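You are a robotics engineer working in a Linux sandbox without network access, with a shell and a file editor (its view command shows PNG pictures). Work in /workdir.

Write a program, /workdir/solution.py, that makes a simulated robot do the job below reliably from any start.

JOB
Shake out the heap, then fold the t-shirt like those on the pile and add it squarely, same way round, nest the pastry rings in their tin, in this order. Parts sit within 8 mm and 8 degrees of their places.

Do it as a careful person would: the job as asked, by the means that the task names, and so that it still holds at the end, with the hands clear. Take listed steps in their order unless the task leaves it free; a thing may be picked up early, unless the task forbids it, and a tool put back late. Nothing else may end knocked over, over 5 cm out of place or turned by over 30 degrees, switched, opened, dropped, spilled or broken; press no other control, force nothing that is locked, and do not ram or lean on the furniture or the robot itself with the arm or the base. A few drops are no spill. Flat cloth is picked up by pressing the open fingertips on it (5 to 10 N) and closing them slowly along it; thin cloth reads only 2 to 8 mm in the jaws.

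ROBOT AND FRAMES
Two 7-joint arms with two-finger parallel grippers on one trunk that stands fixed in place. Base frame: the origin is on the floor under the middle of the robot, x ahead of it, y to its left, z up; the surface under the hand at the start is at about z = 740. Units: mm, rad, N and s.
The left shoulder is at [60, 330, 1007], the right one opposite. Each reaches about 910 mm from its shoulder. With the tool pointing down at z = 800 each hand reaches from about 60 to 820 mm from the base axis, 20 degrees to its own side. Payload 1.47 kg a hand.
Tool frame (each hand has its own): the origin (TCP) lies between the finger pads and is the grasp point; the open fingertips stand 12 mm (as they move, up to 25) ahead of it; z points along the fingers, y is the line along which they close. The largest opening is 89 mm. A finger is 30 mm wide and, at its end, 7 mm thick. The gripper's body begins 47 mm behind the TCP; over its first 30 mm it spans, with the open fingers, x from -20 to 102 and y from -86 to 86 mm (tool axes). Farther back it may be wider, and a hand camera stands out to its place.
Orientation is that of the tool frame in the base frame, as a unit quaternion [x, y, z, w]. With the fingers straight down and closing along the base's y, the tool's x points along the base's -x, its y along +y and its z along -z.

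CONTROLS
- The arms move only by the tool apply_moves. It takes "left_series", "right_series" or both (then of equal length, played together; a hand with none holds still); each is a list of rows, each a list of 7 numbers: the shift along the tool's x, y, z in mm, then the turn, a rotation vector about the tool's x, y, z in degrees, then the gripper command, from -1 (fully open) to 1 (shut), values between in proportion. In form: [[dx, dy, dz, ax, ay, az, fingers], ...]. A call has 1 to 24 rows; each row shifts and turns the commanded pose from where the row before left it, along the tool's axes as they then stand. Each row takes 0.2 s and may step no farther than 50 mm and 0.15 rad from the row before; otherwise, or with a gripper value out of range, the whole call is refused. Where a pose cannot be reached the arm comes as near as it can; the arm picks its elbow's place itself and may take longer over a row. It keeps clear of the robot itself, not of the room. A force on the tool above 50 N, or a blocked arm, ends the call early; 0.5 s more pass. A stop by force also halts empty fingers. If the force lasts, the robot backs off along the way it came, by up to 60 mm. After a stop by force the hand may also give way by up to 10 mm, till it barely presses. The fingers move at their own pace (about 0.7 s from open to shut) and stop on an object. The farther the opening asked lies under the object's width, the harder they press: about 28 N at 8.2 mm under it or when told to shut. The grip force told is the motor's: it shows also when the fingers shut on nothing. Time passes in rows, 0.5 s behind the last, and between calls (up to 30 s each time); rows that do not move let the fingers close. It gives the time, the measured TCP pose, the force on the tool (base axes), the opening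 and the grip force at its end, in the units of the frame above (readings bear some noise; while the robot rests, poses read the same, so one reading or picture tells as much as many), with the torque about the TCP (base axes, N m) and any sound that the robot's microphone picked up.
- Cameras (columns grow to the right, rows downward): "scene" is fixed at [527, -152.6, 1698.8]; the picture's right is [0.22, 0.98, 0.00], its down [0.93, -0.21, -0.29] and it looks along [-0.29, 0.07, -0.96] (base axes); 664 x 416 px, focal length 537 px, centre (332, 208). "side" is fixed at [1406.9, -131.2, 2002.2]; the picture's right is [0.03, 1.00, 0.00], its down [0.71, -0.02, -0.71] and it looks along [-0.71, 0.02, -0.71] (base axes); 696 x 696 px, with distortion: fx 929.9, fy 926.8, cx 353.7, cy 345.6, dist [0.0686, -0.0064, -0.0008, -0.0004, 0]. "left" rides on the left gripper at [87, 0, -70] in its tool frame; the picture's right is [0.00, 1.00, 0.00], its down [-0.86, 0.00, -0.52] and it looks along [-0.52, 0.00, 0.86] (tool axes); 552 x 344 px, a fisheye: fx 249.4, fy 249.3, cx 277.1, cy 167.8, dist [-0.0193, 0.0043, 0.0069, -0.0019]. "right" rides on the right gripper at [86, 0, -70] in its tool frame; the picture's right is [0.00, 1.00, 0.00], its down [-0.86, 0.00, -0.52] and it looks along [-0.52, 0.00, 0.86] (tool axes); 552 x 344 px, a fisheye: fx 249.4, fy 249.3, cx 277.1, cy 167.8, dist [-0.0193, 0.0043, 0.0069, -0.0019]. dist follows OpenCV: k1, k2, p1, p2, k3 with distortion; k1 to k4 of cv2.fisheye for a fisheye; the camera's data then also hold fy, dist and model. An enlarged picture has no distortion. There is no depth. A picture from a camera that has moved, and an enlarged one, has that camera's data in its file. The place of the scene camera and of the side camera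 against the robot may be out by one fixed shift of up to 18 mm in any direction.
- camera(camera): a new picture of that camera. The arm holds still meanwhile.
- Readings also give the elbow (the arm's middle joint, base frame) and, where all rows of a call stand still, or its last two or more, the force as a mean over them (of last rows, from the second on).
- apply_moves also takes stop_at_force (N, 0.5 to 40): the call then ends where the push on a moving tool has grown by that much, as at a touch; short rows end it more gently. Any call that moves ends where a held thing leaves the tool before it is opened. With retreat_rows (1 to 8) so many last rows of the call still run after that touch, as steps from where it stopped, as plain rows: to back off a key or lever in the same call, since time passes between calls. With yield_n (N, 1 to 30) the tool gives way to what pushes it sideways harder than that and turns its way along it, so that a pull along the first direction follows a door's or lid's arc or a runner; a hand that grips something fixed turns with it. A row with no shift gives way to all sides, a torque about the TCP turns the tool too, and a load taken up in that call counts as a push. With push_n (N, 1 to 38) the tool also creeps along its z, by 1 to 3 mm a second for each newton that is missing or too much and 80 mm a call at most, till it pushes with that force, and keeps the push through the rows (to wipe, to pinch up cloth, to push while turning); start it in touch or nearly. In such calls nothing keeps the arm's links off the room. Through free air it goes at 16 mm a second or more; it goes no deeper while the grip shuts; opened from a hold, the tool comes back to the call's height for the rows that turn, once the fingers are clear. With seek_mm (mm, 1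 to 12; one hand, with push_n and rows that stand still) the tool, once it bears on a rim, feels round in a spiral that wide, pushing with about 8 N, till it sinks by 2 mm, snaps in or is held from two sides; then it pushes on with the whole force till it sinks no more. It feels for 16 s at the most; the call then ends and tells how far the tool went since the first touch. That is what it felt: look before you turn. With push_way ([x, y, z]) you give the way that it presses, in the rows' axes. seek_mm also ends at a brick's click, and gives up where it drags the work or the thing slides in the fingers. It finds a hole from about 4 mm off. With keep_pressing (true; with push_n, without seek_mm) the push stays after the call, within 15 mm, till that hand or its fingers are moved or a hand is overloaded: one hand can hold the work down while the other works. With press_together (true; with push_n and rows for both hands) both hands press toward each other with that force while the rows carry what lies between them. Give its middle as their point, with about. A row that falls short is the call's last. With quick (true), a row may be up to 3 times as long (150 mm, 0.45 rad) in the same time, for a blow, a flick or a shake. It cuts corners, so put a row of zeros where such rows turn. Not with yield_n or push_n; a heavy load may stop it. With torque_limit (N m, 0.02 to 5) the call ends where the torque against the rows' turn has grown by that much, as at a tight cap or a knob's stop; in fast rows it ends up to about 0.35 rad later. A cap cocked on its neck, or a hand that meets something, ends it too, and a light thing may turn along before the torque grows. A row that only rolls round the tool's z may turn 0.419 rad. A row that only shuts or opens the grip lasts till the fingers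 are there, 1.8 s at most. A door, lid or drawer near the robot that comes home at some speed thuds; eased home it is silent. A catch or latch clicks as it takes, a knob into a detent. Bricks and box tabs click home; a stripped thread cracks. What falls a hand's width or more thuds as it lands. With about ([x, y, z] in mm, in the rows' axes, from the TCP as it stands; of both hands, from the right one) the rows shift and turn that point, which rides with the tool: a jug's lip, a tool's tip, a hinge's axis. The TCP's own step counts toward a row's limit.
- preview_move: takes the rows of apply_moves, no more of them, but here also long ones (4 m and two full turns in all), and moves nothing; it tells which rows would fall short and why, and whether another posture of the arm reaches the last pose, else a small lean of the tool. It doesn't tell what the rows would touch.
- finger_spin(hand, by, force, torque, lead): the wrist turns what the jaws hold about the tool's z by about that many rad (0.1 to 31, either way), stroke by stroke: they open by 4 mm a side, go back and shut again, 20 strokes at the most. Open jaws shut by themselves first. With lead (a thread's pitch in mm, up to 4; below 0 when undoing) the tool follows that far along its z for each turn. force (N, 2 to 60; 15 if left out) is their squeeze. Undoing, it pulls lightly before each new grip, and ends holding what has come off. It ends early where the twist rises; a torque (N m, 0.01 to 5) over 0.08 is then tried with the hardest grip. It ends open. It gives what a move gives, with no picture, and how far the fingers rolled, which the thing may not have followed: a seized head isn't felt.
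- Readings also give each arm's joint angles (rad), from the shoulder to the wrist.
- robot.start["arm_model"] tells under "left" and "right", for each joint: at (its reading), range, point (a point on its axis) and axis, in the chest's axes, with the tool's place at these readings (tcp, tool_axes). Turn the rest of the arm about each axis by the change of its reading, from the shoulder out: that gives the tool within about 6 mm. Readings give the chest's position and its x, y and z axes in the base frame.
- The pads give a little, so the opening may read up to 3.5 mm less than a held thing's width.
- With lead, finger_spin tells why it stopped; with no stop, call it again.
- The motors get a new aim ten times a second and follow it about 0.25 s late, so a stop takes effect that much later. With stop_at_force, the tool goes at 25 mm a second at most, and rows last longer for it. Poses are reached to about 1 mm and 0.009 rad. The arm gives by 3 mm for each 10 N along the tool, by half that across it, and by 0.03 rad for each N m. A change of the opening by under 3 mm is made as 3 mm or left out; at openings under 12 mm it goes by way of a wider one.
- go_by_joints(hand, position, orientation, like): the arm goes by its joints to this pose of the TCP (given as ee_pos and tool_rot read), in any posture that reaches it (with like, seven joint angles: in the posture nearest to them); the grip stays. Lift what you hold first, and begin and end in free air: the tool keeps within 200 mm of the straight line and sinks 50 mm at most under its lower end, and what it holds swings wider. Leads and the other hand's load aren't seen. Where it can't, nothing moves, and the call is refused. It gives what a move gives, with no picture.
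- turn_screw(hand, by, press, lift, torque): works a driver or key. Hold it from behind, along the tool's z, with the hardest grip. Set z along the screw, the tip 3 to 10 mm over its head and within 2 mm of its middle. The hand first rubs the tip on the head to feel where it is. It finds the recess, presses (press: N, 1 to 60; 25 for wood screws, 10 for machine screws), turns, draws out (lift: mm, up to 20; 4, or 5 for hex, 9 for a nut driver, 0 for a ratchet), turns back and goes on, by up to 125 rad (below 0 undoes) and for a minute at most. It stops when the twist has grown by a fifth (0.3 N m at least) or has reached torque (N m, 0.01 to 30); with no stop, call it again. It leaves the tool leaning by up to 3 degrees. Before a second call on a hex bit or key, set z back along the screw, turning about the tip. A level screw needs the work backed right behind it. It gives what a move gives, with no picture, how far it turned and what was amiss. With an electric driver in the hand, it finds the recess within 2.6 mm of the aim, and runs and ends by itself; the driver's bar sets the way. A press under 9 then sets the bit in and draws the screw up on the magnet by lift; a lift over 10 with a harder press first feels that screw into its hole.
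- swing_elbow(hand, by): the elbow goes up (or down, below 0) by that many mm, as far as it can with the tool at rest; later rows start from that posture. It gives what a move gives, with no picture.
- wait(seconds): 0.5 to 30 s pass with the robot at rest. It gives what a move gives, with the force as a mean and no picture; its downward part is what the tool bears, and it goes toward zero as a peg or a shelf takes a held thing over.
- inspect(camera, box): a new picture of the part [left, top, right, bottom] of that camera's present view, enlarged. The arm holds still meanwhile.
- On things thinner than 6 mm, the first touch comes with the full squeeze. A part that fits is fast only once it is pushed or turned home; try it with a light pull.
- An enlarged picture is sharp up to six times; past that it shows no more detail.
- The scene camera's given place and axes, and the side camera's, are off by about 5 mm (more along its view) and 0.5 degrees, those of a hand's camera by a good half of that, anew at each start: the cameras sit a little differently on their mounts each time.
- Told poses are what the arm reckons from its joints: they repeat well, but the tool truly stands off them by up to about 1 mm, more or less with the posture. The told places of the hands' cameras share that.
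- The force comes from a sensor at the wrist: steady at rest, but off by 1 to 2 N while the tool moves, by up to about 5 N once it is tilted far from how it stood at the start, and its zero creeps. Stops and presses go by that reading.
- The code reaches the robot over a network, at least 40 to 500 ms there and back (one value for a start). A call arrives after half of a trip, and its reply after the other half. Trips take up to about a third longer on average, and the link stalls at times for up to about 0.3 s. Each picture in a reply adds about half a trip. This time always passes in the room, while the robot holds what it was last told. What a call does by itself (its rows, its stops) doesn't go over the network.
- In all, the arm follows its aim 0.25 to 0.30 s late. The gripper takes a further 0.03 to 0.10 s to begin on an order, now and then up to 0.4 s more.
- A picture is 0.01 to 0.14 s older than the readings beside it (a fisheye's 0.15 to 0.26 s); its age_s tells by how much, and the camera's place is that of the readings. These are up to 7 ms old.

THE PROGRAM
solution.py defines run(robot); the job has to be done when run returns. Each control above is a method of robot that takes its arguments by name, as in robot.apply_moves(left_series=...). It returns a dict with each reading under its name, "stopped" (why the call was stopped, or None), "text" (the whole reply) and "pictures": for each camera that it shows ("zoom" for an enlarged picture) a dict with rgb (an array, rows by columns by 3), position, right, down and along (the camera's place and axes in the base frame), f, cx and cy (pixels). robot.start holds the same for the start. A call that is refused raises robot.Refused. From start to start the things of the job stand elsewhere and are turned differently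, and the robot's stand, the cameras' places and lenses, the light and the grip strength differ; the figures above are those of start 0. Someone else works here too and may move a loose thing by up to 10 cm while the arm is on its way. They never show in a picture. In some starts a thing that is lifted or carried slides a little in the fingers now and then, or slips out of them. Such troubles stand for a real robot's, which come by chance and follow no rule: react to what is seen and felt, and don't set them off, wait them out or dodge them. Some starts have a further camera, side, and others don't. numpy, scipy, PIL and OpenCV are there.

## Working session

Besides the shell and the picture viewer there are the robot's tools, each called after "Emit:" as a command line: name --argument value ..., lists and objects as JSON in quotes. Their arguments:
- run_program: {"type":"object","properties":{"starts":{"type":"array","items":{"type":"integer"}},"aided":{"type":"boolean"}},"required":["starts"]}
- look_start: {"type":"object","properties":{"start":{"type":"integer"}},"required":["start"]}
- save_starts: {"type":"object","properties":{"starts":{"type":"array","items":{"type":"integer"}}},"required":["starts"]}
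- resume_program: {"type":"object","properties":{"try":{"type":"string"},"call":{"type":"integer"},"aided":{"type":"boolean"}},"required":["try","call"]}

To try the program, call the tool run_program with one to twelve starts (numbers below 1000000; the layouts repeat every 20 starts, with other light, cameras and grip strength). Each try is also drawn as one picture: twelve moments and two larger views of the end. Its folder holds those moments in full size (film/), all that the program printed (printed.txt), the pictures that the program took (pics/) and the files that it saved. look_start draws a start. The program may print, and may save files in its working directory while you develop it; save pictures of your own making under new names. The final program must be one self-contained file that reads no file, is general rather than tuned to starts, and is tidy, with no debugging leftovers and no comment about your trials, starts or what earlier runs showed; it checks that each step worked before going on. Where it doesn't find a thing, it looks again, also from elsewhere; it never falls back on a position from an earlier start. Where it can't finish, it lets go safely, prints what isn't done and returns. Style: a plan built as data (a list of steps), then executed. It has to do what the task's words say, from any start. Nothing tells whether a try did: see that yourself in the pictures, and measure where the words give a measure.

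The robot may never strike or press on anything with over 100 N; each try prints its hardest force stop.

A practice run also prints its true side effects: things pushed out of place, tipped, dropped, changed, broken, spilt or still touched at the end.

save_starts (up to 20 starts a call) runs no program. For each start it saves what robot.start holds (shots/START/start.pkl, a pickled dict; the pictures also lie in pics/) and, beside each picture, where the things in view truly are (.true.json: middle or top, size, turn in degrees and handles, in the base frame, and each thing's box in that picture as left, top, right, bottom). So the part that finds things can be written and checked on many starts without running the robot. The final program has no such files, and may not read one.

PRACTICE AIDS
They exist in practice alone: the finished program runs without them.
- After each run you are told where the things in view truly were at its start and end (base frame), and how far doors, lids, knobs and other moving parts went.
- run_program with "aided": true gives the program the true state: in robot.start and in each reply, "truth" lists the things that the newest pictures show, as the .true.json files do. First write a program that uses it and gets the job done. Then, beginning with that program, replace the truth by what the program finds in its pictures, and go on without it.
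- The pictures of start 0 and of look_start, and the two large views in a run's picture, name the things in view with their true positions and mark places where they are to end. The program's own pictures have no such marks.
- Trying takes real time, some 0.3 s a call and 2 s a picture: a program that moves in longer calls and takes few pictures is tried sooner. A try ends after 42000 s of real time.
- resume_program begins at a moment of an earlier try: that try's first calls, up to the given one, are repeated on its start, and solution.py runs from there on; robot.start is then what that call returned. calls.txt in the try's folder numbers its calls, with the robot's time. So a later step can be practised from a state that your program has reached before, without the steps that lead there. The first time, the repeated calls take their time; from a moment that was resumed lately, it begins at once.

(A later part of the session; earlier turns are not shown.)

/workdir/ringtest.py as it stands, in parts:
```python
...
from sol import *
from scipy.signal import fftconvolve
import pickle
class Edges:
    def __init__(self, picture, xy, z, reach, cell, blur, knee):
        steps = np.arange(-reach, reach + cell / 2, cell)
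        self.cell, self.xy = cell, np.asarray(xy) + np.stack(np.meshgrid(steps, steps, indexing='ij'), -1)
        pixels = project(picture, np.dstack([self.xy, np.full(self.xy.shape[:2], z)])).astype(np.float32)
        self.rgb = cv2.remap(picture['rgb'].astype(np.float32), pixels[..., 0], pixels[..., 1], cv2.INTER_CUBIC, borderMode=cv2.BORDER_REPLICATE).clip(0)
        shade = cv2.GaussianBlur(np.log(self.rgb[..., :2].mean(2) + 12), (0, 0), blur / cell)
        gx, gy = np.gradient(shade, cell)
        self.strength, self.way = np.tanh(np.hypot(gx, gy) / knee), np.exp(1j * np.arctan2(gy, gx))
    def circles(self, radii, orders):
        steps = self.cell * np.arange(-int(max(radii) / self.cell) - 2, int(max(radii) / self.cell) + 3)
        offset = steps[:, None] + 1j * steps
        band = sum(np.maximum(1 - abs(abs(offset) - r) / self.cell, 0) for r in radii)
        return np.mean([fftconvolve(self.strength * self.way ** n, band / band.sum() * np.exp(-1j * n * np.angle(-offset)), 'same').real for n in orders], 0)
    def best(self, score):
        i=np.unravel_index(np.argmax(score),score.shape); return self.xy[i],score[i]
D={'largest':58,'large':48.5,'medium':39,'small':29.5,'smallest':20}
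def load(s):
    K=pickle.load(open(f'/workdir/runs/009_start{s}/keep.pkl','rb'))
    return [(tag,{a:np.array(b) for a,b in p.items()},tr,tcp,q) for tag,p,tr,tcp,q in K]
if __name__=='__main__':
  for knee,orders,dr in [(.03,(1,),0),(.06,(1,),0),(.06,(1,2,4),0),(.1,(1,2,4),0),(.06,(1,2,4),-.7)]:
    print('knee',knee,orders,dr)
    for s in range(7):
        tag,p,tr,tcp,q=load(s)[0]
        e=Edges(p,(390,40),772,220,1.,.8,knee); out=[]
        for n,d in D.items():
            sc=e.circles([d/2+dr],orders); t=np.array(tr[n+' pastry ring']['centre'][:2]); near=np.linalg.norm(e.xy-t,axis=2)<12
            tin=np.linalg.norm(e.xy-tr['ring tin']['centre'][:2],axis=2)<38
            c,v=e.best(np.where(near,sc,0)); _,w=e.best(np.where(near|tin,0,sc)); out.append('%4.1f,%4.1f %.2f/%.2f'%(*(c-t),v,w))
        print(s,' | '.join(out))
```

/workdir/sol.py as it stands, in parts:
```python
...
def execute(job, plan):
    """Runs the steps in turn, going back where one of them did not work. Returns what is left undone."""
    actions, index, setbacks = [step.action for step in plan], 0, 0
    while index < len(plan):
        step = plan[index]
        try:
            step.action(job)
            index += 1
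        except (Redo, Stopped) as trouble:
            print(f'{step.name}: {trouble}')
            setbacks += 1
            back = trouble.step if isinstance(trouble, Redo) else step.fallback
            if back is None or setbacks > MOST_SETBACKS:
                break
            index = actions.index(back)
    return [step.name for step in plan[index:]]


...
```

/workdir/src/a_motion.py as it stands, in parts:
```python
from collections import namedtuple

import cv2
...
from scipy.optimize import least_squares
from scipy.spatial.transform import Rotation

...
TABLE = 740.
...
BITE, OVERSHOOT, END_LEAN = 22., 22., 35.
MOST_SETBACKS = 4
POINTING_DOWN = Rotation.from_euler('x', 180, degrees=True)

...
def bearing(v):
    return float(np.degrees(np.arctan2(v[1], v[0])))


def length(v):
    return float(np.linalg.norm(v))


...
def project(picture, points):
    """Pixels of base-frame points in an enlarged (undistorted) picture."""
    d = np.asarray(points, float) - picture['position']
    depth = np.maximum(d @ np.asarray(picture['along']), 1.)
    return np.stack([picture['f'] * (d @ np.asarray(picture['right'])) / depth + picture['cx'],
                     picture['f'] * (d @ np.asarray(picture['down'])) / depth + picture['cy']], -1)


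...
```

```bash
cd /workdir; cat > /tmp/t2.py <<'E'
from ringtest import *
for dr in (-1.,-1.4):
  print('dr',dr)
  for s in range(7):
    tag,p,tr,tcp,q=load(s)[0]
    e=Edges(p,(390,40),772,220,1.,.8,.06); out=[]; free=np.linalg.norm(e.xy-tr['ring tin']['centre'][:2],axis=2)>45
    for n,d in D.items():
        sc=e.circles([d/2+dr],(1,2,4)); t=np.array(tr[n+' pastry ring']['centre'][:2])
        c,v=e.best(sc*free); free&=np.linalg.norm(e.xy-c,axis=2)>d/2+12; _,w=e.best(sc*free); out.append('%4.1f,%4.1f %.2f/%.2f'%(*(c-t),v,w))
    print(s,' | '.join(out))
for blur,knee,orders,radii in [(.35,.2,(2,4),(0,-1.3)),(.35,.1,(2,4,6),(.1,-1.4))]:
  print(blur,knee,orders,radii)
  for s in range(7):
    R={}
    for tag,p,tr,tcp,q in load(s):
        w=tag.split()
        if w[0] not in('over','near','after'): continue
        Q=Rotation.from_quat(q); x=Q.apply([1,0,0])[:2]; x/=length(x); T=np.array([x,[x[1],-x[0]]])
        d=D[w[1]]; t=np.array(tr[w[1]+' pastry ring']['centre'])
        g={'over':t[:2],'near':tcp[:2],'after':np.array(tr['ring tin']['centre'][:2])}[w[0]]
        e=Edges(p,g,776 if w[0]=='after' else 772,d/2+14,.25,blur,knee)
        c,v=e.best(e.circles([d/2+r for r in radii],orders)); R.setdefault(w[0],[]).append('%5.1f,%5.1f(%.2f)'%(*(T@(c-t[:2])),v))
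    for k,v in R.items(): print(s,k.ljust(5),*v)
E
python3 /tmp/t2.py
```

```text
dr -1.0
0  4.0,-1.0 0.97/0.47 |  3.0,-1.0 0.97/0.49 |  3.0,-1.0 0.90/0.49 |  4.0, 0.0 0.99/0.52 |  4.0,-1.0 0.99/0.30
1  2.0,-1.0 0.95/0.46 |  2.0,-1.0 0.91/0.49 |  3.0,-1.0 0.96/0.42 |  2.0,-3.0 0.97/0.39 |  2.0,-3.0 0.99/0.30
2  6.0, 0.0 0.84/0.43 |  5.0,-2.0 0.83/0.40 |  6.0, 0.0 0.97/0.38 |  7.0,-1.0 0.98/0.42 |  5.0,-1.0 0.82/0.29
3  0.0, 2.0 0.89/0.44 |  1.0, 2.0 0.90/0.48 |  1.0, 0.0 0.85/0.41 |  0.0, 1.0 0.98/0.34 |  0.0, 1.0 0.97/0.28
4  0.0,-1.0 0.98/0.45 |  2.0, 0.0 0.96/0.43 |  3.0,-1.0 0.96/0.46 |  2.0,-2.0 0.99/0.47 |  3.0,-3.0 0.99/0.29
5 -2.0, 5.0 0.80/0.44 | -2.0, 5.0 0.87/0.43 | -1.0, 5.0 0.95/0.39 | -2.0, 3.0 0.97/0.36 | -2.0, 4.0 0.94/0.47
6  1.0, 0.0 0.97/0.44 |  2.0, 0.0 0.77/0.42 |  2.0, 0.0 0.97/0.46 |  1.0, 0.0 0.98/0.27 |  1.0, 0.0 0.99/0.34
dr -1.4
0  4.0,-1.0 0.97/0.49 |  3.0,-1.0 0.96/0.51 |  3.0,-1.0 0.88/0.48 |  4.0, 0.0 0.98/0.56 |  3.0,-1.0 0.99/0.28
1  2.0,-1.0 0.98/0.47 |  1.0,-1.0 0.91/0.51 |  3.0,-2.0 0.97/0.42 |  2.0,-3.0 0.96/0.37 |  2.0,-3.0 0.98/0.31
2  6.0, 0.0 0.82/0.43 |  5.0,-2.0 0.80/0.41 |  6.0, 0.0 0.96/0.37 |  7.0,-1.0 0.96/0.44 |  4.0,-1.0 0.76/0.31
3  0.0, 2.0 0.91/0.46 |  1.0, 2.0 0.90/0.51 |  1.0, 0.0 0.84/0.44 |  0.0, 0.0 0.99/0.37 |  0.0, 1.0 0.98/0.29
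4  0.0,-2.0 0.99/0.46 |  2.0, 0.0 0.98/0.45 |  3.0,-2.0 0.95/0.48 |  2.0,-2.0 0.99/0.50 |  3.0,-3.0 0.98/0.28
5 -2.0, 5.0 0.87/0.46 | -2.0, 4.0 0.88/0.45 | -1.0, 5.0 0.96/0.41 | -2.0, 3.0 0.99/0.36 | -2.0, 3.0 0.96/0.38
6  1.0, 0.0 0.97/0.45 |  1.0, 1.0 0.75/0.45 |  2.0, 0.0 0.97/0.47 |  1.0, 0.0 0.98/0.28 |  1.0, 0.0 0.99/0.33
0.35 0.2 (2, 4) (0, -1.3)
0 over    4.1, -0.4(0.82)   4.3, -1.6(0.70)   4.4, -1.9(0.61)   5.5, -1.0(0.66)   4.5, -0.9(0.56)
0 near   10.6, 52.4(0.07)   4.6, -1.6(0.80)   5.0, -1.9(0.72)   3.7, -0.2(0.76)   5.1, -0.5(0.82)
0 after  25.9,160.7(0.10)   4.5, -0.7(0.99)   4.2, -1.6(0.96)   3.3, -0.2(0.91)   4.8, -0.7(0.85)
1 over    0.4,  0.7(0.63)   1.3,  0.8(0.64)   1.0,  0.4(0.73)   1.2,  0.5(0.62)   0.4,  0.7(0.77)
1 near    0.9,  1.7(0.62)   1.2,  0.5(0.56)   2.1, -0.1(0.63)   2.8, -0.1(0.69)   1.6,  0.3(0.83)
1 after  -0.3, -0.5(0.88)   1.1,  0.6(0.94)  -6.8,  4.6(0.43)  56.9, 74.6(0.46)  -0.2,  0.5(0.99)
2 over    3.1, -2.6(0.82)   2.8, -3.0(0.86)   4.2, -2.2(0.88)   3.8, -1.5(0.80)   2.2, -3.5(0.80)
2 near    4.4, -2.3(0.94)   3.3, -3.1(0.78)   4.9, -2.0(0.81)   4.9, -2.0(0.84)   2.8, -3.6(0.83)
2 after   3.2, -2.1(0.99)   3.6, -2.9(0.99)   0.8, -0.8(0.99)   3.4, -2.1(0.99)   3.2, -3.0(0.95)
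3 over    1.2, -0.8(0.68)   0.0,  0.0(0.68)   0.4, -1.6(0.75)  -2.7, -1.7(0.76)  -1.8,  0.1(0.80)
3 near    1.6,  0.4(0.66) -11.1, 50.4(0.07)   2.4, -0.9(0.65)  -0.1, -0.5(0.68)   0.3, -0.2(0.61)
3 after   0.5,  1.5(0.73) 100.4, -1.4(0.41)   1.3, -1.2(0.92)  -0.1, -1.0(0.92) -15.3,  4.8(0.40)
4 over    1.6, -0.6(0.66)   0.5, -0.8(0.54)   1.5,  1.3(0.48)   2.0, -1.0(0.49)   2.0, -0.4(0.45)
4 near    5.0, -0.0(0.66)   2.7, -1.2(0.43)   4.4,  0.8(0.48)   4.2, -2.5(0.36)   3.9, -3.6(0.33)
4 after   1.5, -0.3(0.78)   1.5, -0.3(0.73)   2.0, -0.0(0.79)   0.5, -0.7(0.72)   3.0,  4.5(0.49)
5 over   -2.0, -1.5(0.75)  -2.6, -1.2(0.74)  -3.3, -2.0(0.79)  -1.8, -1.5(0.67)  -1.9, -2.0(0.84)
5 near   -2.1, -1.6(0.78)  -1.9, -1.5(0.80)  -1.2, -1.5(0.67)  -1.2, -1.4(0.81)  -2.3, -0.9(0.77)
5 after  -2.3, -1.0(0.81)  -2.5, -2.8(0.91)  -4.0, -2.2(0.93)  -1.6, -1.8(0.98)  -2.5, -1.7(0.97)
6 over   -0.0, -1.3(0.87)   0.0,  0.0(0.79)   0.4, -1.8(0.83)  -0.2, -0.1(0.71)  -0.5, -1.7(0.76)
6 near    2.3, -0.7(0.62)   0.8, -1.4(0.89)   2.5, -1.8(0.66)   0.7, -0.4(0.81)   2.7, -0.6(0.72)
6 after  -1.5, -2.8(0.99)  -0.7,  1.3(0.99)  -1.1, -2.3(0.99)  -1.8,  0.7(0.99)  -0.6, -1.5(0.92)
0.35 0.1 (2, 4, 6) (0.1, -1.4)
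0 over    4.1, -0.4(0.83)   4.3, -1.6(0.70)   4.4, -1.9(0.61)   5.6, -1.3(0.69)   4.5, -0.9(0.60)
0 near   10.9, 53.1(0.06)   4.7, -1.8(0.79)   5.0, -1.9(0.77)   3.7, -0.2(0.74)   5.1, -0.5(0.81)
0 after  25.9,160.7(0.10)   4.5, -0.7(0.98)   4.3, -1.3(0.96)   3.4, -0.4(0.89)   4.0,  0.0(0.85)
1 over    0.3,  0.4(0.66)   1.3,  0.8(0.65)   1.2,  0.4(0.72)   1.2,  0.5(0.62)   0.4,  0.7(0.75)
1 near    0.6,  1.8(0.64)   1.2,  0.5(0.60)   0.5, -0.3(0.66)   3.1,  0.2(0.67)   1.6,  0.3(0.81)
1 after  -0.1, -0.5(0.88)   0.3,  0.9(0.94)  -5.5,  5.2(0.42)  56.9, 74.6(0.45)  -0.2,  0.5(0.97)
2 over    3.3, -2.9(0.80)   2.8, -3.0(0.83)   4.2, -2.2(0.87)   3.8, -1.5(0.79)   2.2, -3.5(0.77)
2 near    4.4, -2.3(0.91)   3.3, -3.1(0.76)   5.2, -2.1(0.79)   4.9, -2.0(0.80)   2.8, -3.6(0.84)
2 after   3.2, -2.1(0.97)   3.6, -2.9(0.97)   0.8, -0.8(0.98)   3.4, -2.1(0.96)   3.2, -3.0(0.94)
3 over    1.2, -0.8(0.71)   0.0,  0.0(0.73)   0.4, -1.6(0.76)  -2.7, -1.7(0.78)  -1.8,  0.1(0.79)
3 near    1.4,  0.6(0.67)  23.7, 18.2(0.07)   2.7, -0.9(0.67)  -0.3, -0.5(0.74)   0.3, -0.2(0.63)
3 after   1.0,  0.5(0.77) 101.8, -0.6(0.42)   0.6, -1.5(0.96)  -0.6, -0.9(0.96) -15.3,  4.8(0.36)
4 over    1.6, -0.6(0.68)   0.7, -0.5(0.57)   1.2,  1.0(0.52)   2.0, -1.0(0.52)   2.4, -0.9(0.48)
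4 near    5.0, -0.0(0.64)   2.7, -1.2(0.48)   3.9,  1.3(0.51)   2.9, -1.6(0.41)   3.9, -3.6(0.36)
4 after   1.5, -0.3(0.73)   1.5, -0.3(0.70)   2.0, -0.0(0.75)   0.5, -0.7(0.71)   3.2,  4.4(0.50)
5 over   -2.0, -1.5(0.76)  -2.8, -1.3(0.76)  -3.3, -2.0(0.82)  -1.6, -1.8(0.66)  -1.9, -2.0(0.85)
5 near   -2.1, -1.6(0.82)  -2.1, -1.3(0.82)  -1.4, -1.5(0.75)  -1.2, -1.4(0.79)  -2.3, -0.9(0.81)
5 after  -2.4, -1.4(0.81)  -2.5, -2.8(0.95)  -4.0, -2.2(0.97)  -1.6, -1.8(0.98)  -2.5, -1.7(0.96)
6 over   -0.0, -1.3(0.85)   0.0,  0.0(0.80)   0.2, -1.7(0.84)  -0.2, -0.1(0.74)  -0.3, -1.9(0.78)
6 near    2.3, -0.7(0.60)   0.8, -1.4(0.85)   2.4, -2.1(0.68)   0.8, -0.6(0.82)   2.7, -0.6(0.74)
6 after  -1.5, -2.8(0.98)  -0.7,  1.3(0.99)  -1.1, -2.3(0.99)  -1.8,  0.7(0.99)  -0.6, -1.5(0.93)
```

```bash
cd /workdir; cat > /tmp/t2.py <<'E'
from ringtest import *
print('tin radii')
for s in (0,2,4,6):
    for tag,p,tr,tcp,q in load(s)[1:3]:
        e=Edges(p,tr['ring tin']['centre'][:2],762,50,.25,.35,.15)
        print(s,*['%.1f:%.2f'%(r,e.circles([r],(1,2,4)).max()) for r in np.arange(29.5,36.6,.5)])
for blur,knee in [(.35,.1),(.5,.1)]:
  print(blur,knee)
  for s in range(7):
    R={}
    for tag,p,tr,tcp,q in load(s):
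        w=tag.split()
        if w[0] not in('over','near','after','tin'): continue
        Q=Rotation.from_quat(q); x=Q.apply([1,0,0])[:2]; x/=length(x); T=np.array([x,[x[1],-x[0]]])
        if w[0]=='tin': d=70; t=np.array(tr['ring tin']['centre']); wall=3.5
        else: d=D[w[1]]; t=np.array(tr[w[1]+' pastry ring']['centre']); wall=1.3
        g={'over':t[:2],'tin':t[:2],'near':tcp[:2],'after':np.array(tr['ring tin']['centre'][:2])}[w[0]]
        e=Edges(p,g,{'after':776,'tin':762}.get(w[0],772),d/2+14,.25,blur,knee)
        c,v=e.best(.6*e.circles([d/2-wall],(1,2,4))+.4*e.circles([d/2],(2,4))); R.setdefault(w[0],[]).append('%5.1f,%5.1f(%.2f)'%(*(T@(c-t[:2])),v))
    for k,v in R.items(): print(s,k.ljust(5),*v)
  break
E
python3 /tmp/t2.py
```

```text
tin radii
0 29.5:0.70 30.0:0.70 30.5:0.75 31.0:0.63 31.5:0.85 32.0:0.82 32.5:0.60 33.0:0.63 33.5:0.68 34.0:0.57 34.5:0.76 35.0:0.97 35.5:0.94 36.0:0.59 36.5:0.49
0 29.5:0.74 30.0:0.55 30.5:0.76 31.0:0.72 31.5:0.91 32.0:0.88 32.5:0.66 33.0:0.62 33.5:0.67 34.0:0.58 34.5:0.69 35.0:0.94 35.5:0.91 36.0:0.60 36.5:0.50
2 29.5:0.82 30.0:0.69 30.5:0.73 31.0:0.58 31.5:0.74 32.0:0.71 32.5:0.57 33.0:0.55 33.5:0.61 34.0:0.56 34.5:0.56 35.0:0.84 35.5:0.80 36.0:0.56 36.5:0.45
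2 29.5:0.78 30.0:0.60 30.5:0.75 31.0:0.63 31.5:0.78 32.0:0.72 32.5:0.62 33.0:0.57 33.5:0.61 34.0:0.54 34.5:0.63 35.0:0.83 35.5:0.79 36.0:0.55 36.5:0.45
4 29.5:0.69 30.0:0.90 30.5:0.94 31.0:0.63 31.5:0.57 32.0:0.68 32.5:0.60 33.0:0.58 33.5:0.98 34.0:0.96 34.5:0.57 35.0:0.50 35.5:0.45 36.0:0.40 36.5:0.37
4 29.5:0.67 30.0:0.93 30.5:0.94 31.0:0.62 31.5:0.59 32.0:0.68 32.5:0.57 33.0:0.67 33.5:0.98 34.0:0.94 34.5:0.53 35.0:0.49 35.5:0.44 36.0:0.40 36.5:0.37
6 29.5:0.81 30.0:0.87 30.5:0.77 31.0:0.71 31.5:0.74 32.0:0.68 32.5:0.63 33.0:0.64 33.5:0.60 34.0:0.75 34.5:0.83 35.0:0.78 35.5:0.61 36.0:0.49 36.5:0.45
6 29.5:0.82 30.0:0.88 30.5:0.79 31.0:0.74 31.5:0.73 32.0:0.71 32.5:0.64 33.0:0.66 33.5:0.59 34.0:0.78 34.5:0.81 35.0:0.75 35.5:0.55 36.0:0.46 36.5:0.42
0.35 0.1
0 tin     4.4, -0.5(0.92)   4.6, -1.8(0.94)
0 over    4.2, -0.6(0.91)   5.0, -2.2(0.70)   4.4, -1.9(0.64)   5.6, -1.3(0.75)   4.7, -0.7(0.60)
0 near   11.2, 53.1(0.04)   4.6, -1.6(0.86)   5.0, -1.9(0.85)   3.6,  0.1(0.84)   5.1, -0.5(0.90)
0 after  23.8,186.2(0.12)   4.5, -0.7(0.99)   4.2, -1.6(0.98)   4.7, -0.7(0.94)   5.0, -0.6(0.91)
1 tin    -0.4,  0.4(0.56)   0.5,  0.9(0.74)
1 over   -0.2,  0.5(0.69)   0.7, -0.1(0.79)   1.0,  0.4(0.87)   1.0,  0.3(0.66)   0.3,  0.4(0.88)
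1 near    0.2,  0.8(0.56)   1.2, -0.2(0.71)   1.5, -0.4(0.73)   2.8, -0.1(0.82)   1.6,  0.3(0.92)
1 after  -0.5,  0.3(0.93)   0.4,  0.7(0.95)   2.6, -8.9(0.41)  56.9, 74.6(0.47)  -0.2,  0.5(0.99)
2 tin     3.2, -2.8(0.81)   2.3, -0.9(0.83)
2 over    3.2, -3.1(0.78)   2.8, -3.0(0.73)   4.2, -2.2(0.94)   3.8, -1.5(0.85)   2.0, -3.5(0.75)
2 near    4.4, -2.3(0.96)   3.3, -3.1(0.88)   4.9, -2.0(0.85)   4.9, -2.0(0.83)   2.8, -3.6(0.92)
2 after   3.2, -2.1(0.99)   3.6, -2.9(0.99)   0.8, -0.8(0.99)   3.4, -2.1(0.99)   3.2, -3.0(0.98)
3 tin    -0.7, -0.4(0.68)  -0.5, -0.9(0.66)
3 over    1.2, -1.3(0.76)  -0.1, -0.2(0.83)   0.4, -1.6(0.76)  -2.7, -1.7(0.89)  -1.8,  0.1(0.89)
3 near    1.4, -0.1(0.78)  32.4, 40.6(0.11)   2.4, -0.5(0.79)  -0.1, -0.5(0.84)   0.3, -0.2(0.77)
3 after  -0.3,  0.2(0.71)  99.2,  3.3(0.59)   0.6, -1.5(0.92)  -0.7, -0.6(0.94) -15.3,  4.8(0.44)
4 tin     2.8, -1.1(0.57)  -0.0,  0.4(0.57)
4 over    2.2, -0.5(0.80)   0.5, -0.8(0.69)   1.2,  0.8(0.63)   0.2, -0.9(0.61)   1.3, -1.5(0.59)
4 near    5.0, -0.0(0.77)   2.7, -1.2(0.45)   3.9,  1.1(0.63)   1.6, -2.4(0.38)   3.9, -3.6(0.35)
4 after   1.5, -0.3(0.81)   1.2, -0.5(0.61)   2.0, -0.0(0.63)   1.2, -2.6(0.64)   3.0,  4.5(0.59)
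5 tin    -4.1,  0.2(0.72)  -1.2, -2.0(0.76)
5 over   -1.9, -1.7(0.78)  -2.8, -1.3(0.82)  -3.5, -2.0(0.90)  -1.8, -1.7(0.71)  -1.9, -2.0(0.92)
5 near   -2.1, -1.6(0.89)  -2.1, -1.3(0.90)  -1.4, -1.5(0.82)  -0.9, -1.2(0.86)  -2.3, -0.9(0.89)
5 after  -2.6, -1.5(0.86)  -2.5, -2.8(0.95)  -4.0, -2.2(0.96)  -1.6, -1.8(0.99)  -2.5, -1.7(0.98)
6 tin    -0.3, -1.8(0.78)  -1.1, -0.4(0.78)
6 over   -0.3, -1.3(0.93)   0.0,  0.0(0.79)   0.2, -1.7(0.92)  -0.1, -0.3(0.73)  -0.5, -1.7(0.82)
6 near    2.3, -0.7(0.75)   0.8, -1.4(0.95)   2.5, -1.8(0.80)   0.8, -0.6(0.90)   2.5, -0.4(0.84)
6 after  -1.5, -2.8(0.99)  -0.7,  1.3(1.00)  -1.1, -2.3(0.99)  -1.8,  0.7(0.99)  -0.6, -1.5(0.96)
```

```bash
cd /workdir; python3 - <<'E'
import re
p='src/a_motion.py'; s=open(p).read()
s=s.replace("from collections import namedtuple\n","from collections import Counter, namedtuple\nfrom functools import partial\n")
s=s.replace("from scipy.spatial.transform","from scipy.signal import fftconvolve\nfrom scipy.spatial.transform")
s=s.replace("MOST_SETBACKS = 4\n","""Rim = namedtuple('Rim', 'diameter wall top')
TIN, TIN_FLOOR = Rim(70., 3.5, TABLE + 22), TABLE + 4
RING_HEIGHT, RING_GRIP = 32., 8.
RINGS = [Rim(diameter, 1.3, TABLE + RING_HEIGHT) for diameter in (58., 48.5, 39., 29.5, 20.)]
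NEST_TOP = TIN_FLOOR + RING_HEIGHT
""")
open(p,'w').write(s)
p='src/b_vision.py'; s=open(p).read()
s=s.rstrip('\n')+'''


class Edges:
    """The edges that a picture shows on a level square."""

    def __init__(self, picture, xy, z, reach, cell):
        steps = np.arange(-reach, reach + cell / 2, cell)
        self.cell, self.xy = cell, xy + np.stack(np.meshgrid(steps, steps, indexing='ij'), -1)
        pixels = project(picture, np.dstack([self.xy, np.full(self.xy.shape[:2], z)])).astype(np.float32)
        self.rgb = 12 + cv2.remap(picture['rgb'].astype(np.float32), pixels[..., 0], pixels[..., 1], cv2.INTER_CUBIC,
                                  borderMode=cv2.BORDER_REPLICATE).clip(0)
        slope = np.gradient(cv2.GaussianBlur(np.log(self.rgb[..., :2].mean(2)), (0, 0), .6 + .2 / cell), cell)
        self.strength, self.way = np.tanh(np.hypot(*slope) / .08), np.arctan2(slope[1], slope[0])

    def around(self, values, radius, order=0):
        """The mean of the values on a circle round each cell, each turned back by `order` times its bearing."""
        steps = self.cell * np.arange(-int(radius / self.cell) - 2, int(radius / self.cell) + 3)
        offset = -steps[:, None] - 1j * steps
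        band = np.maximum(1 - abs(abs(offset) - radius) / self.cell, 0)
        return fftconvolve(values, band / band.sum() * np.exp(-1j * order * np.angle(offset)), 'same').real

    def circle(self, radius, orders):
        return np.mean([self.around(self.strength * np.exp(1j * n * self.way), radius, n) for n in orders], 0)

    def best(self, scores):
        cell = np.unravel_index(np.argmax(scores), scores.shape)
        return self.xy[cell], scores[cell]

    def rim(self, rim, allowed=True):
        """The middle of a rim that is brighter than its inside, and how well it shows, from 0 to 1."""
        outer = rim.diameter / 2
        return self.best(allowed * (.7 * self.circle(outer - rim.wall, (1, 2, 4)) + .3 * self.circle(outer, (2, 4))))

    def tin(self):
        blue = np.float32(self.rgb[..., 2] > 1.5 * self.rgb[..., 0])
        return self.best(self.around(blue, (TIN.diameter - TIN.wall) / 2) - self.around(blue, TIN.diameter / 2 + 8))

    def clear_of(self, xy, distance):
        return np.linalg.norm(self.xy - xy, axis=2) > distance

'''
open(p,'w').write(s)
E
sed -i 's/setbacks > MOST_SETBACKS/setbacks > 4/' src/z_plan.py; ./build.sh; cat > /tmp/t2.py <<'E'
from ringtest import load,D
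from sol import *
for s in range(7):
    K=load(s); tag,p,tr,tcp,q=K[0]
    e=Edges(p,np.array((390,40)),772,220,1.); out=[]; c,v=e.tin(); out.append('tin %4.1f,%4.1f %.2f'%(*(c-tr['ring tin']['centre'][:2]),v)); free=e.clear_of(c,45)
    for n,r in zip(D,RINGS):
        t=np.array(tr[n+' pastry ring']['centre'][:2])
        c,v=e.rim(r,free); free&=e.clear_of(c,r.diameter/2+12); _,w=e.rim(r,free); out.append('%4.1f,%4.1f %.2f/%.2f'%(*(c-t),v,w))
    print(s,' | '.join(out))
    R={}; dz=None
    for tag,p,tr,tcp,q in K:
        if tag=='near largest':
            sc=[Edges(p,tcp[:2],772+z,45,.25).rim(RINGS[0])[1] for z in np.arange(-12,12.1,1)]; dz=np.argmax(sc)-12; print('   dz',dz,np.round(sc[::2],2))
    for tag,p,tr,tcp,q in K:
        w=tag.split()
        if w[0] not in('over','near','after','tin'): continue
        Q=Rotation.from_quat(q); x=Q.apply([1,0,0])[:2]; x/=length(x); T=np.array([x,[x[1],-x[0]]])
        if w[0]=='tin': r=TIN; t=np.array(tr['ring tin']['centre'])
        else: r=RINGS[list(D).index(w[1])]; t=np.array(tr[w[1]+' pastry ring']['centre'])
        g={'over':t[:2],'tin':t[:2],'near':tcp[:2],'after':np.array(tr['ring tin']['centre'][:2])}[w[0]]
        e=Edges(p,g,(776 if w[0]=='after' else r.top)+dz,r.diameter/2+16,.25)
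        c,v=e.rim(r); R.setdefault(w[0],[]).append('%5.1f,%5.1f(%.2f)'%(*(T@(c-t[:2])),v))
        if w[0]=='after': R.setdefault('tin2',[]).append('%.2f'%Edges(p,g,762,80,1.).tin()[1])
    for k,v in R.items(): print('  ',k.ljust(5),*v)
E
time python3 /tmp/t2.py
```

```text
0 tin  2.0, 2.0 1.00 |  4.0, 0.0 0.93/0.40 |  3.0,-1.0 0.92/0.42 |  3.0,-1.0 0.87/0.41 |  4.0, 0.0 0.96/0.42 |  4.0,-1.0 0.96/0.22
   dz 0 [0.35 0.34 0.36 0.39 0.47 0.62 0.9  0.87 0.77 0.67 0.46 0.38 0.35]
   tin     4.4, -0.5(0.92)   4.6, -1.8(0.95)
   over    4.5, -0.8(0.94)   5.0, -2.2(0.73)   4.4, -1.9(0.62)   5.2, -0.6(0.77)   4.7, -0.7(0.57)
   near    8.5, 46.6(0.07)   4.6, -1.6(0.86)   5.0, -1.9(0.89)   3.6,  0.1(0.84)   5.1, -0.5(0.90)
   after  18.7,175.3(0.15)   4.5, -0.7(0.99)   4.2, -1.6(0.98)   4.4, -0.7(0.94)   5.0, -0.6(0.92)
   tin2  1.00 1.00 1.00 1.00 0.87
1 tin -2.0,-4.0 0.99 |  2.0,-2.0 0.85/0.40 |  1.0,-1.0 0.83/0.42 |  2.0,-1.0 0.88/0.35 |  2.0,-3.0 0.91/0.31 |  2.0,-3.0 0.93/0.22
   dz -4 [0.47 0.54 0.65 0.93 0.98 0.96 0.59 0.46 0.39 0.36 0.33 0.31 0.31]
   tin    -0.9,  0.9(0.86)   0.5,  0.9(0.90)
   over    0.1,  0.5(0.77)   0.9,  0.4(0.93)   1.0,  0.7(0.96)   0.7,  0.0(0.67)   0.3,  0.4(0.95)
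   near   -1.6,  0.9(0.98)  -0.8,  0.1(0.94)  -1.1, -0.3(0.99)   0.1,  0.2(0.84)  -1.2,  0.3(0.98)
   after  -0.5,  0.3(0.99)   0.6,  0.8(0.99)   4.0, -7.9(0.47)  56.7, 75.4(0.43)  -0.2,  0.5(1.00)
   tin2  1.00 0.73 0.79 0.71 0.68
2 tin  4.0, 0.0 1.00 |  7.0,-1.0 0.82/0.36 |  5.0,-1.0 0.80/0.34 |  6.0, 0.0 0.94/0.31 |  7.0,-1.0 0.97/0.34 |  5.0,-1.0 0.78/0.21
   dz -1 [0.41 0.42 0.48 0.6  0.65 0.83 0.94 0.73 0.46 0.37 0.32 0.29 0.26]
   tin     3.4, -3.0(0.80)   2.6, -1.2(0.82)
   over    3.5, -3.2(0.79)   1.4, -4.0(0.73)   4.2, -2.2(0.92)   3.8, -1.5(0.79)   1.5, -3.8(0.67)
   near    3.6, -2.4(0.97)   2.6, -3.0(0.94)   4.1, -2.0(0.82)   4.3, -2.2(0.80)   2.0, -3.6(0.94)
   after   3.2, -2.1(0.99)   3.6, -2.9(0.99)   0.8, -0.8(0.99)   3.4, -2.1(0.97)   3.2, -3.0(0.91)
   tin2  1.00 1.00 1.00 1.00 1.00
3 tin  0.0, 4.0 1.00 |  0.0, 2.0 0.83/0.39 |  1.0, 2.0 0.84/0.41 |  1.0, 0.0 0.83/0.34 |  0.0, 1.0 0.95/0.29 |  0.0, 1.0 0.92/0.20
   dz -2 [0.45 0.5  0.55 0.71 0.85 0.89 0.82 0.74 0.64 0.42 0.38 0.34 0.33]
   tin    -1.1, -0.0(0.76)  -0.4, -1.1(0.79)
   over    1.2, -1.3(0.82)  -0.1, -0.2(0.91)   0.4, -1.6(0.77)  -2.7, -1.7(0.95)  -1.8,  0.1(0.93)
   near    0.2, -0.1(0.89)  22.9, 45.9(0.14)   1.0, -0.4(0.93)  -1.6, -0.5(0.92)  -0.9, -0.0(0.85)
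   after  -0.2, -0.0(0.98)  99.4,  2.9(0.54)   0.6, -1.5(0.99)  -0.9, -0.7(0.99) -15.3,  4.8(0.45)
   tin2  0.96 0.99 0.99 0.96 0.96
4 tin  1.0, 4.0 0.89 |  0.0,-2.0 0.90/0.38 |  3.0, 0.0 0.85/0.37 |  3.0,-1.0 0.87/0.39 |  2.0,-2.0 0.93/0.39 |  3.0,-3.0 0.96/0.21
   dz -8 [0.59 0.77 0.92 0.87 0.54 0.44 0.37 0.33 0.31 0.3  0.3  0.3  0.27]
   tin     1.0, -1.4(0.97)   1.9,  0.2(0.97)
   over    2.4, -0.6(0.97)   1.0, -1.3(0.92)   2.0,  0.5(0.82)   0.8, -1.4(0.93)   1.5, -1.6(0.87)
   near   -1.0, -0.2(0.98)  -1.8, -1.0(0.93)  -1.1,  0.9(0.93)  -2.4, -1.5(0.96)  -2.2, -2.0(0.92)
   after   1.6, -0.6(0.99)   1.5, -1.0(0.99)   1.7, -0.5(0.99)   1.3, -1.5(0.99)   0.4,  5.4(0.62)
   tin2  0.66 0.70 0.76 0.62 0.29
5 tin -4.0, 7.0 1.00 | -2.0, 3.0 0.79/0.38 | -2.0, 4.0 0.85/0.38 | -1.0, 5.0 0.89/0.33 | -2.0, 4.0 0.92/0.29 | -2.0, 4.0 0.90/0.38
   dz -3 [0.53 0.59 0.73 0.94 0.97 0.96 0.93 0.8  0.62 0.48 0.46 0.42 0.38]
   tin    -4.2,  0.0(0.79)  -1.2, -2.0(0.78)
   over   -2.2, -1.2(0.77)  -2.8, -1.3(0.85)  -3.3, -2.0(0.95)  -3.0, -2.5(0.71)  -3.0, -2.2(0.95)
   near   -4.0, -1.3(0.97)  -4.0, -1.0(0.97)  -2.9, -2.0(0.94)  -3.7, -1.2(0.73)  -5.1, -1.1(0.96)
   after  -2.6, -1.5(0.92)  -2.5, -2.8(0.98)  -4.0, -2.2(0.99)  -1.6, -1.8(0.99)  -2.6, -1.5(0.99)
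   tin2  0.99 1.00 0.99 1.00 0.97
6 tin -2.0, 3.0 0.96 |  1.0, 0.0 0.91/0.38 |  2.0, 0.0 0.74/0.36 |  2.0, 0.0 0.93/0.38 |  1.0, 0.0 0.95/0.23 |  1.0, 0.0 0.97/0.26
   dz -3 [0.4  0.43 0.49 0.63 0.92 0.95 0.9  0.75 0.55 0.44 0.38 0.34 0.31]
   tin    -0.3, -2.1(0.79)  -0.7, -0.7(0.79)
   over   -0.5, -1.6(0.96)   0.0, -0.7(0.79)   0.4, -1.8(0.94)  -0.2, -0.1(0.70)  -0.3, -1.9(0.78)
   near    0.6, -1.2(0.85)  -1.2, -1.1(0.93)   0.7, -1.5(0.92)  -1.3, -0.6(0.81)   0.5, -0.4(0.96)
   after  -1.5, -2.8(0.99)  -0.7,  1.3(0.99)  -0.8, -2.4(0.99)  -1.8,  0.7(0.98)  -0.1, -1.8(0.96)
   tin2  0.99 1.00 0.99 1.00 0.75
real	0m57.913s
user	0m56.261s
sys	0m2.280s
```

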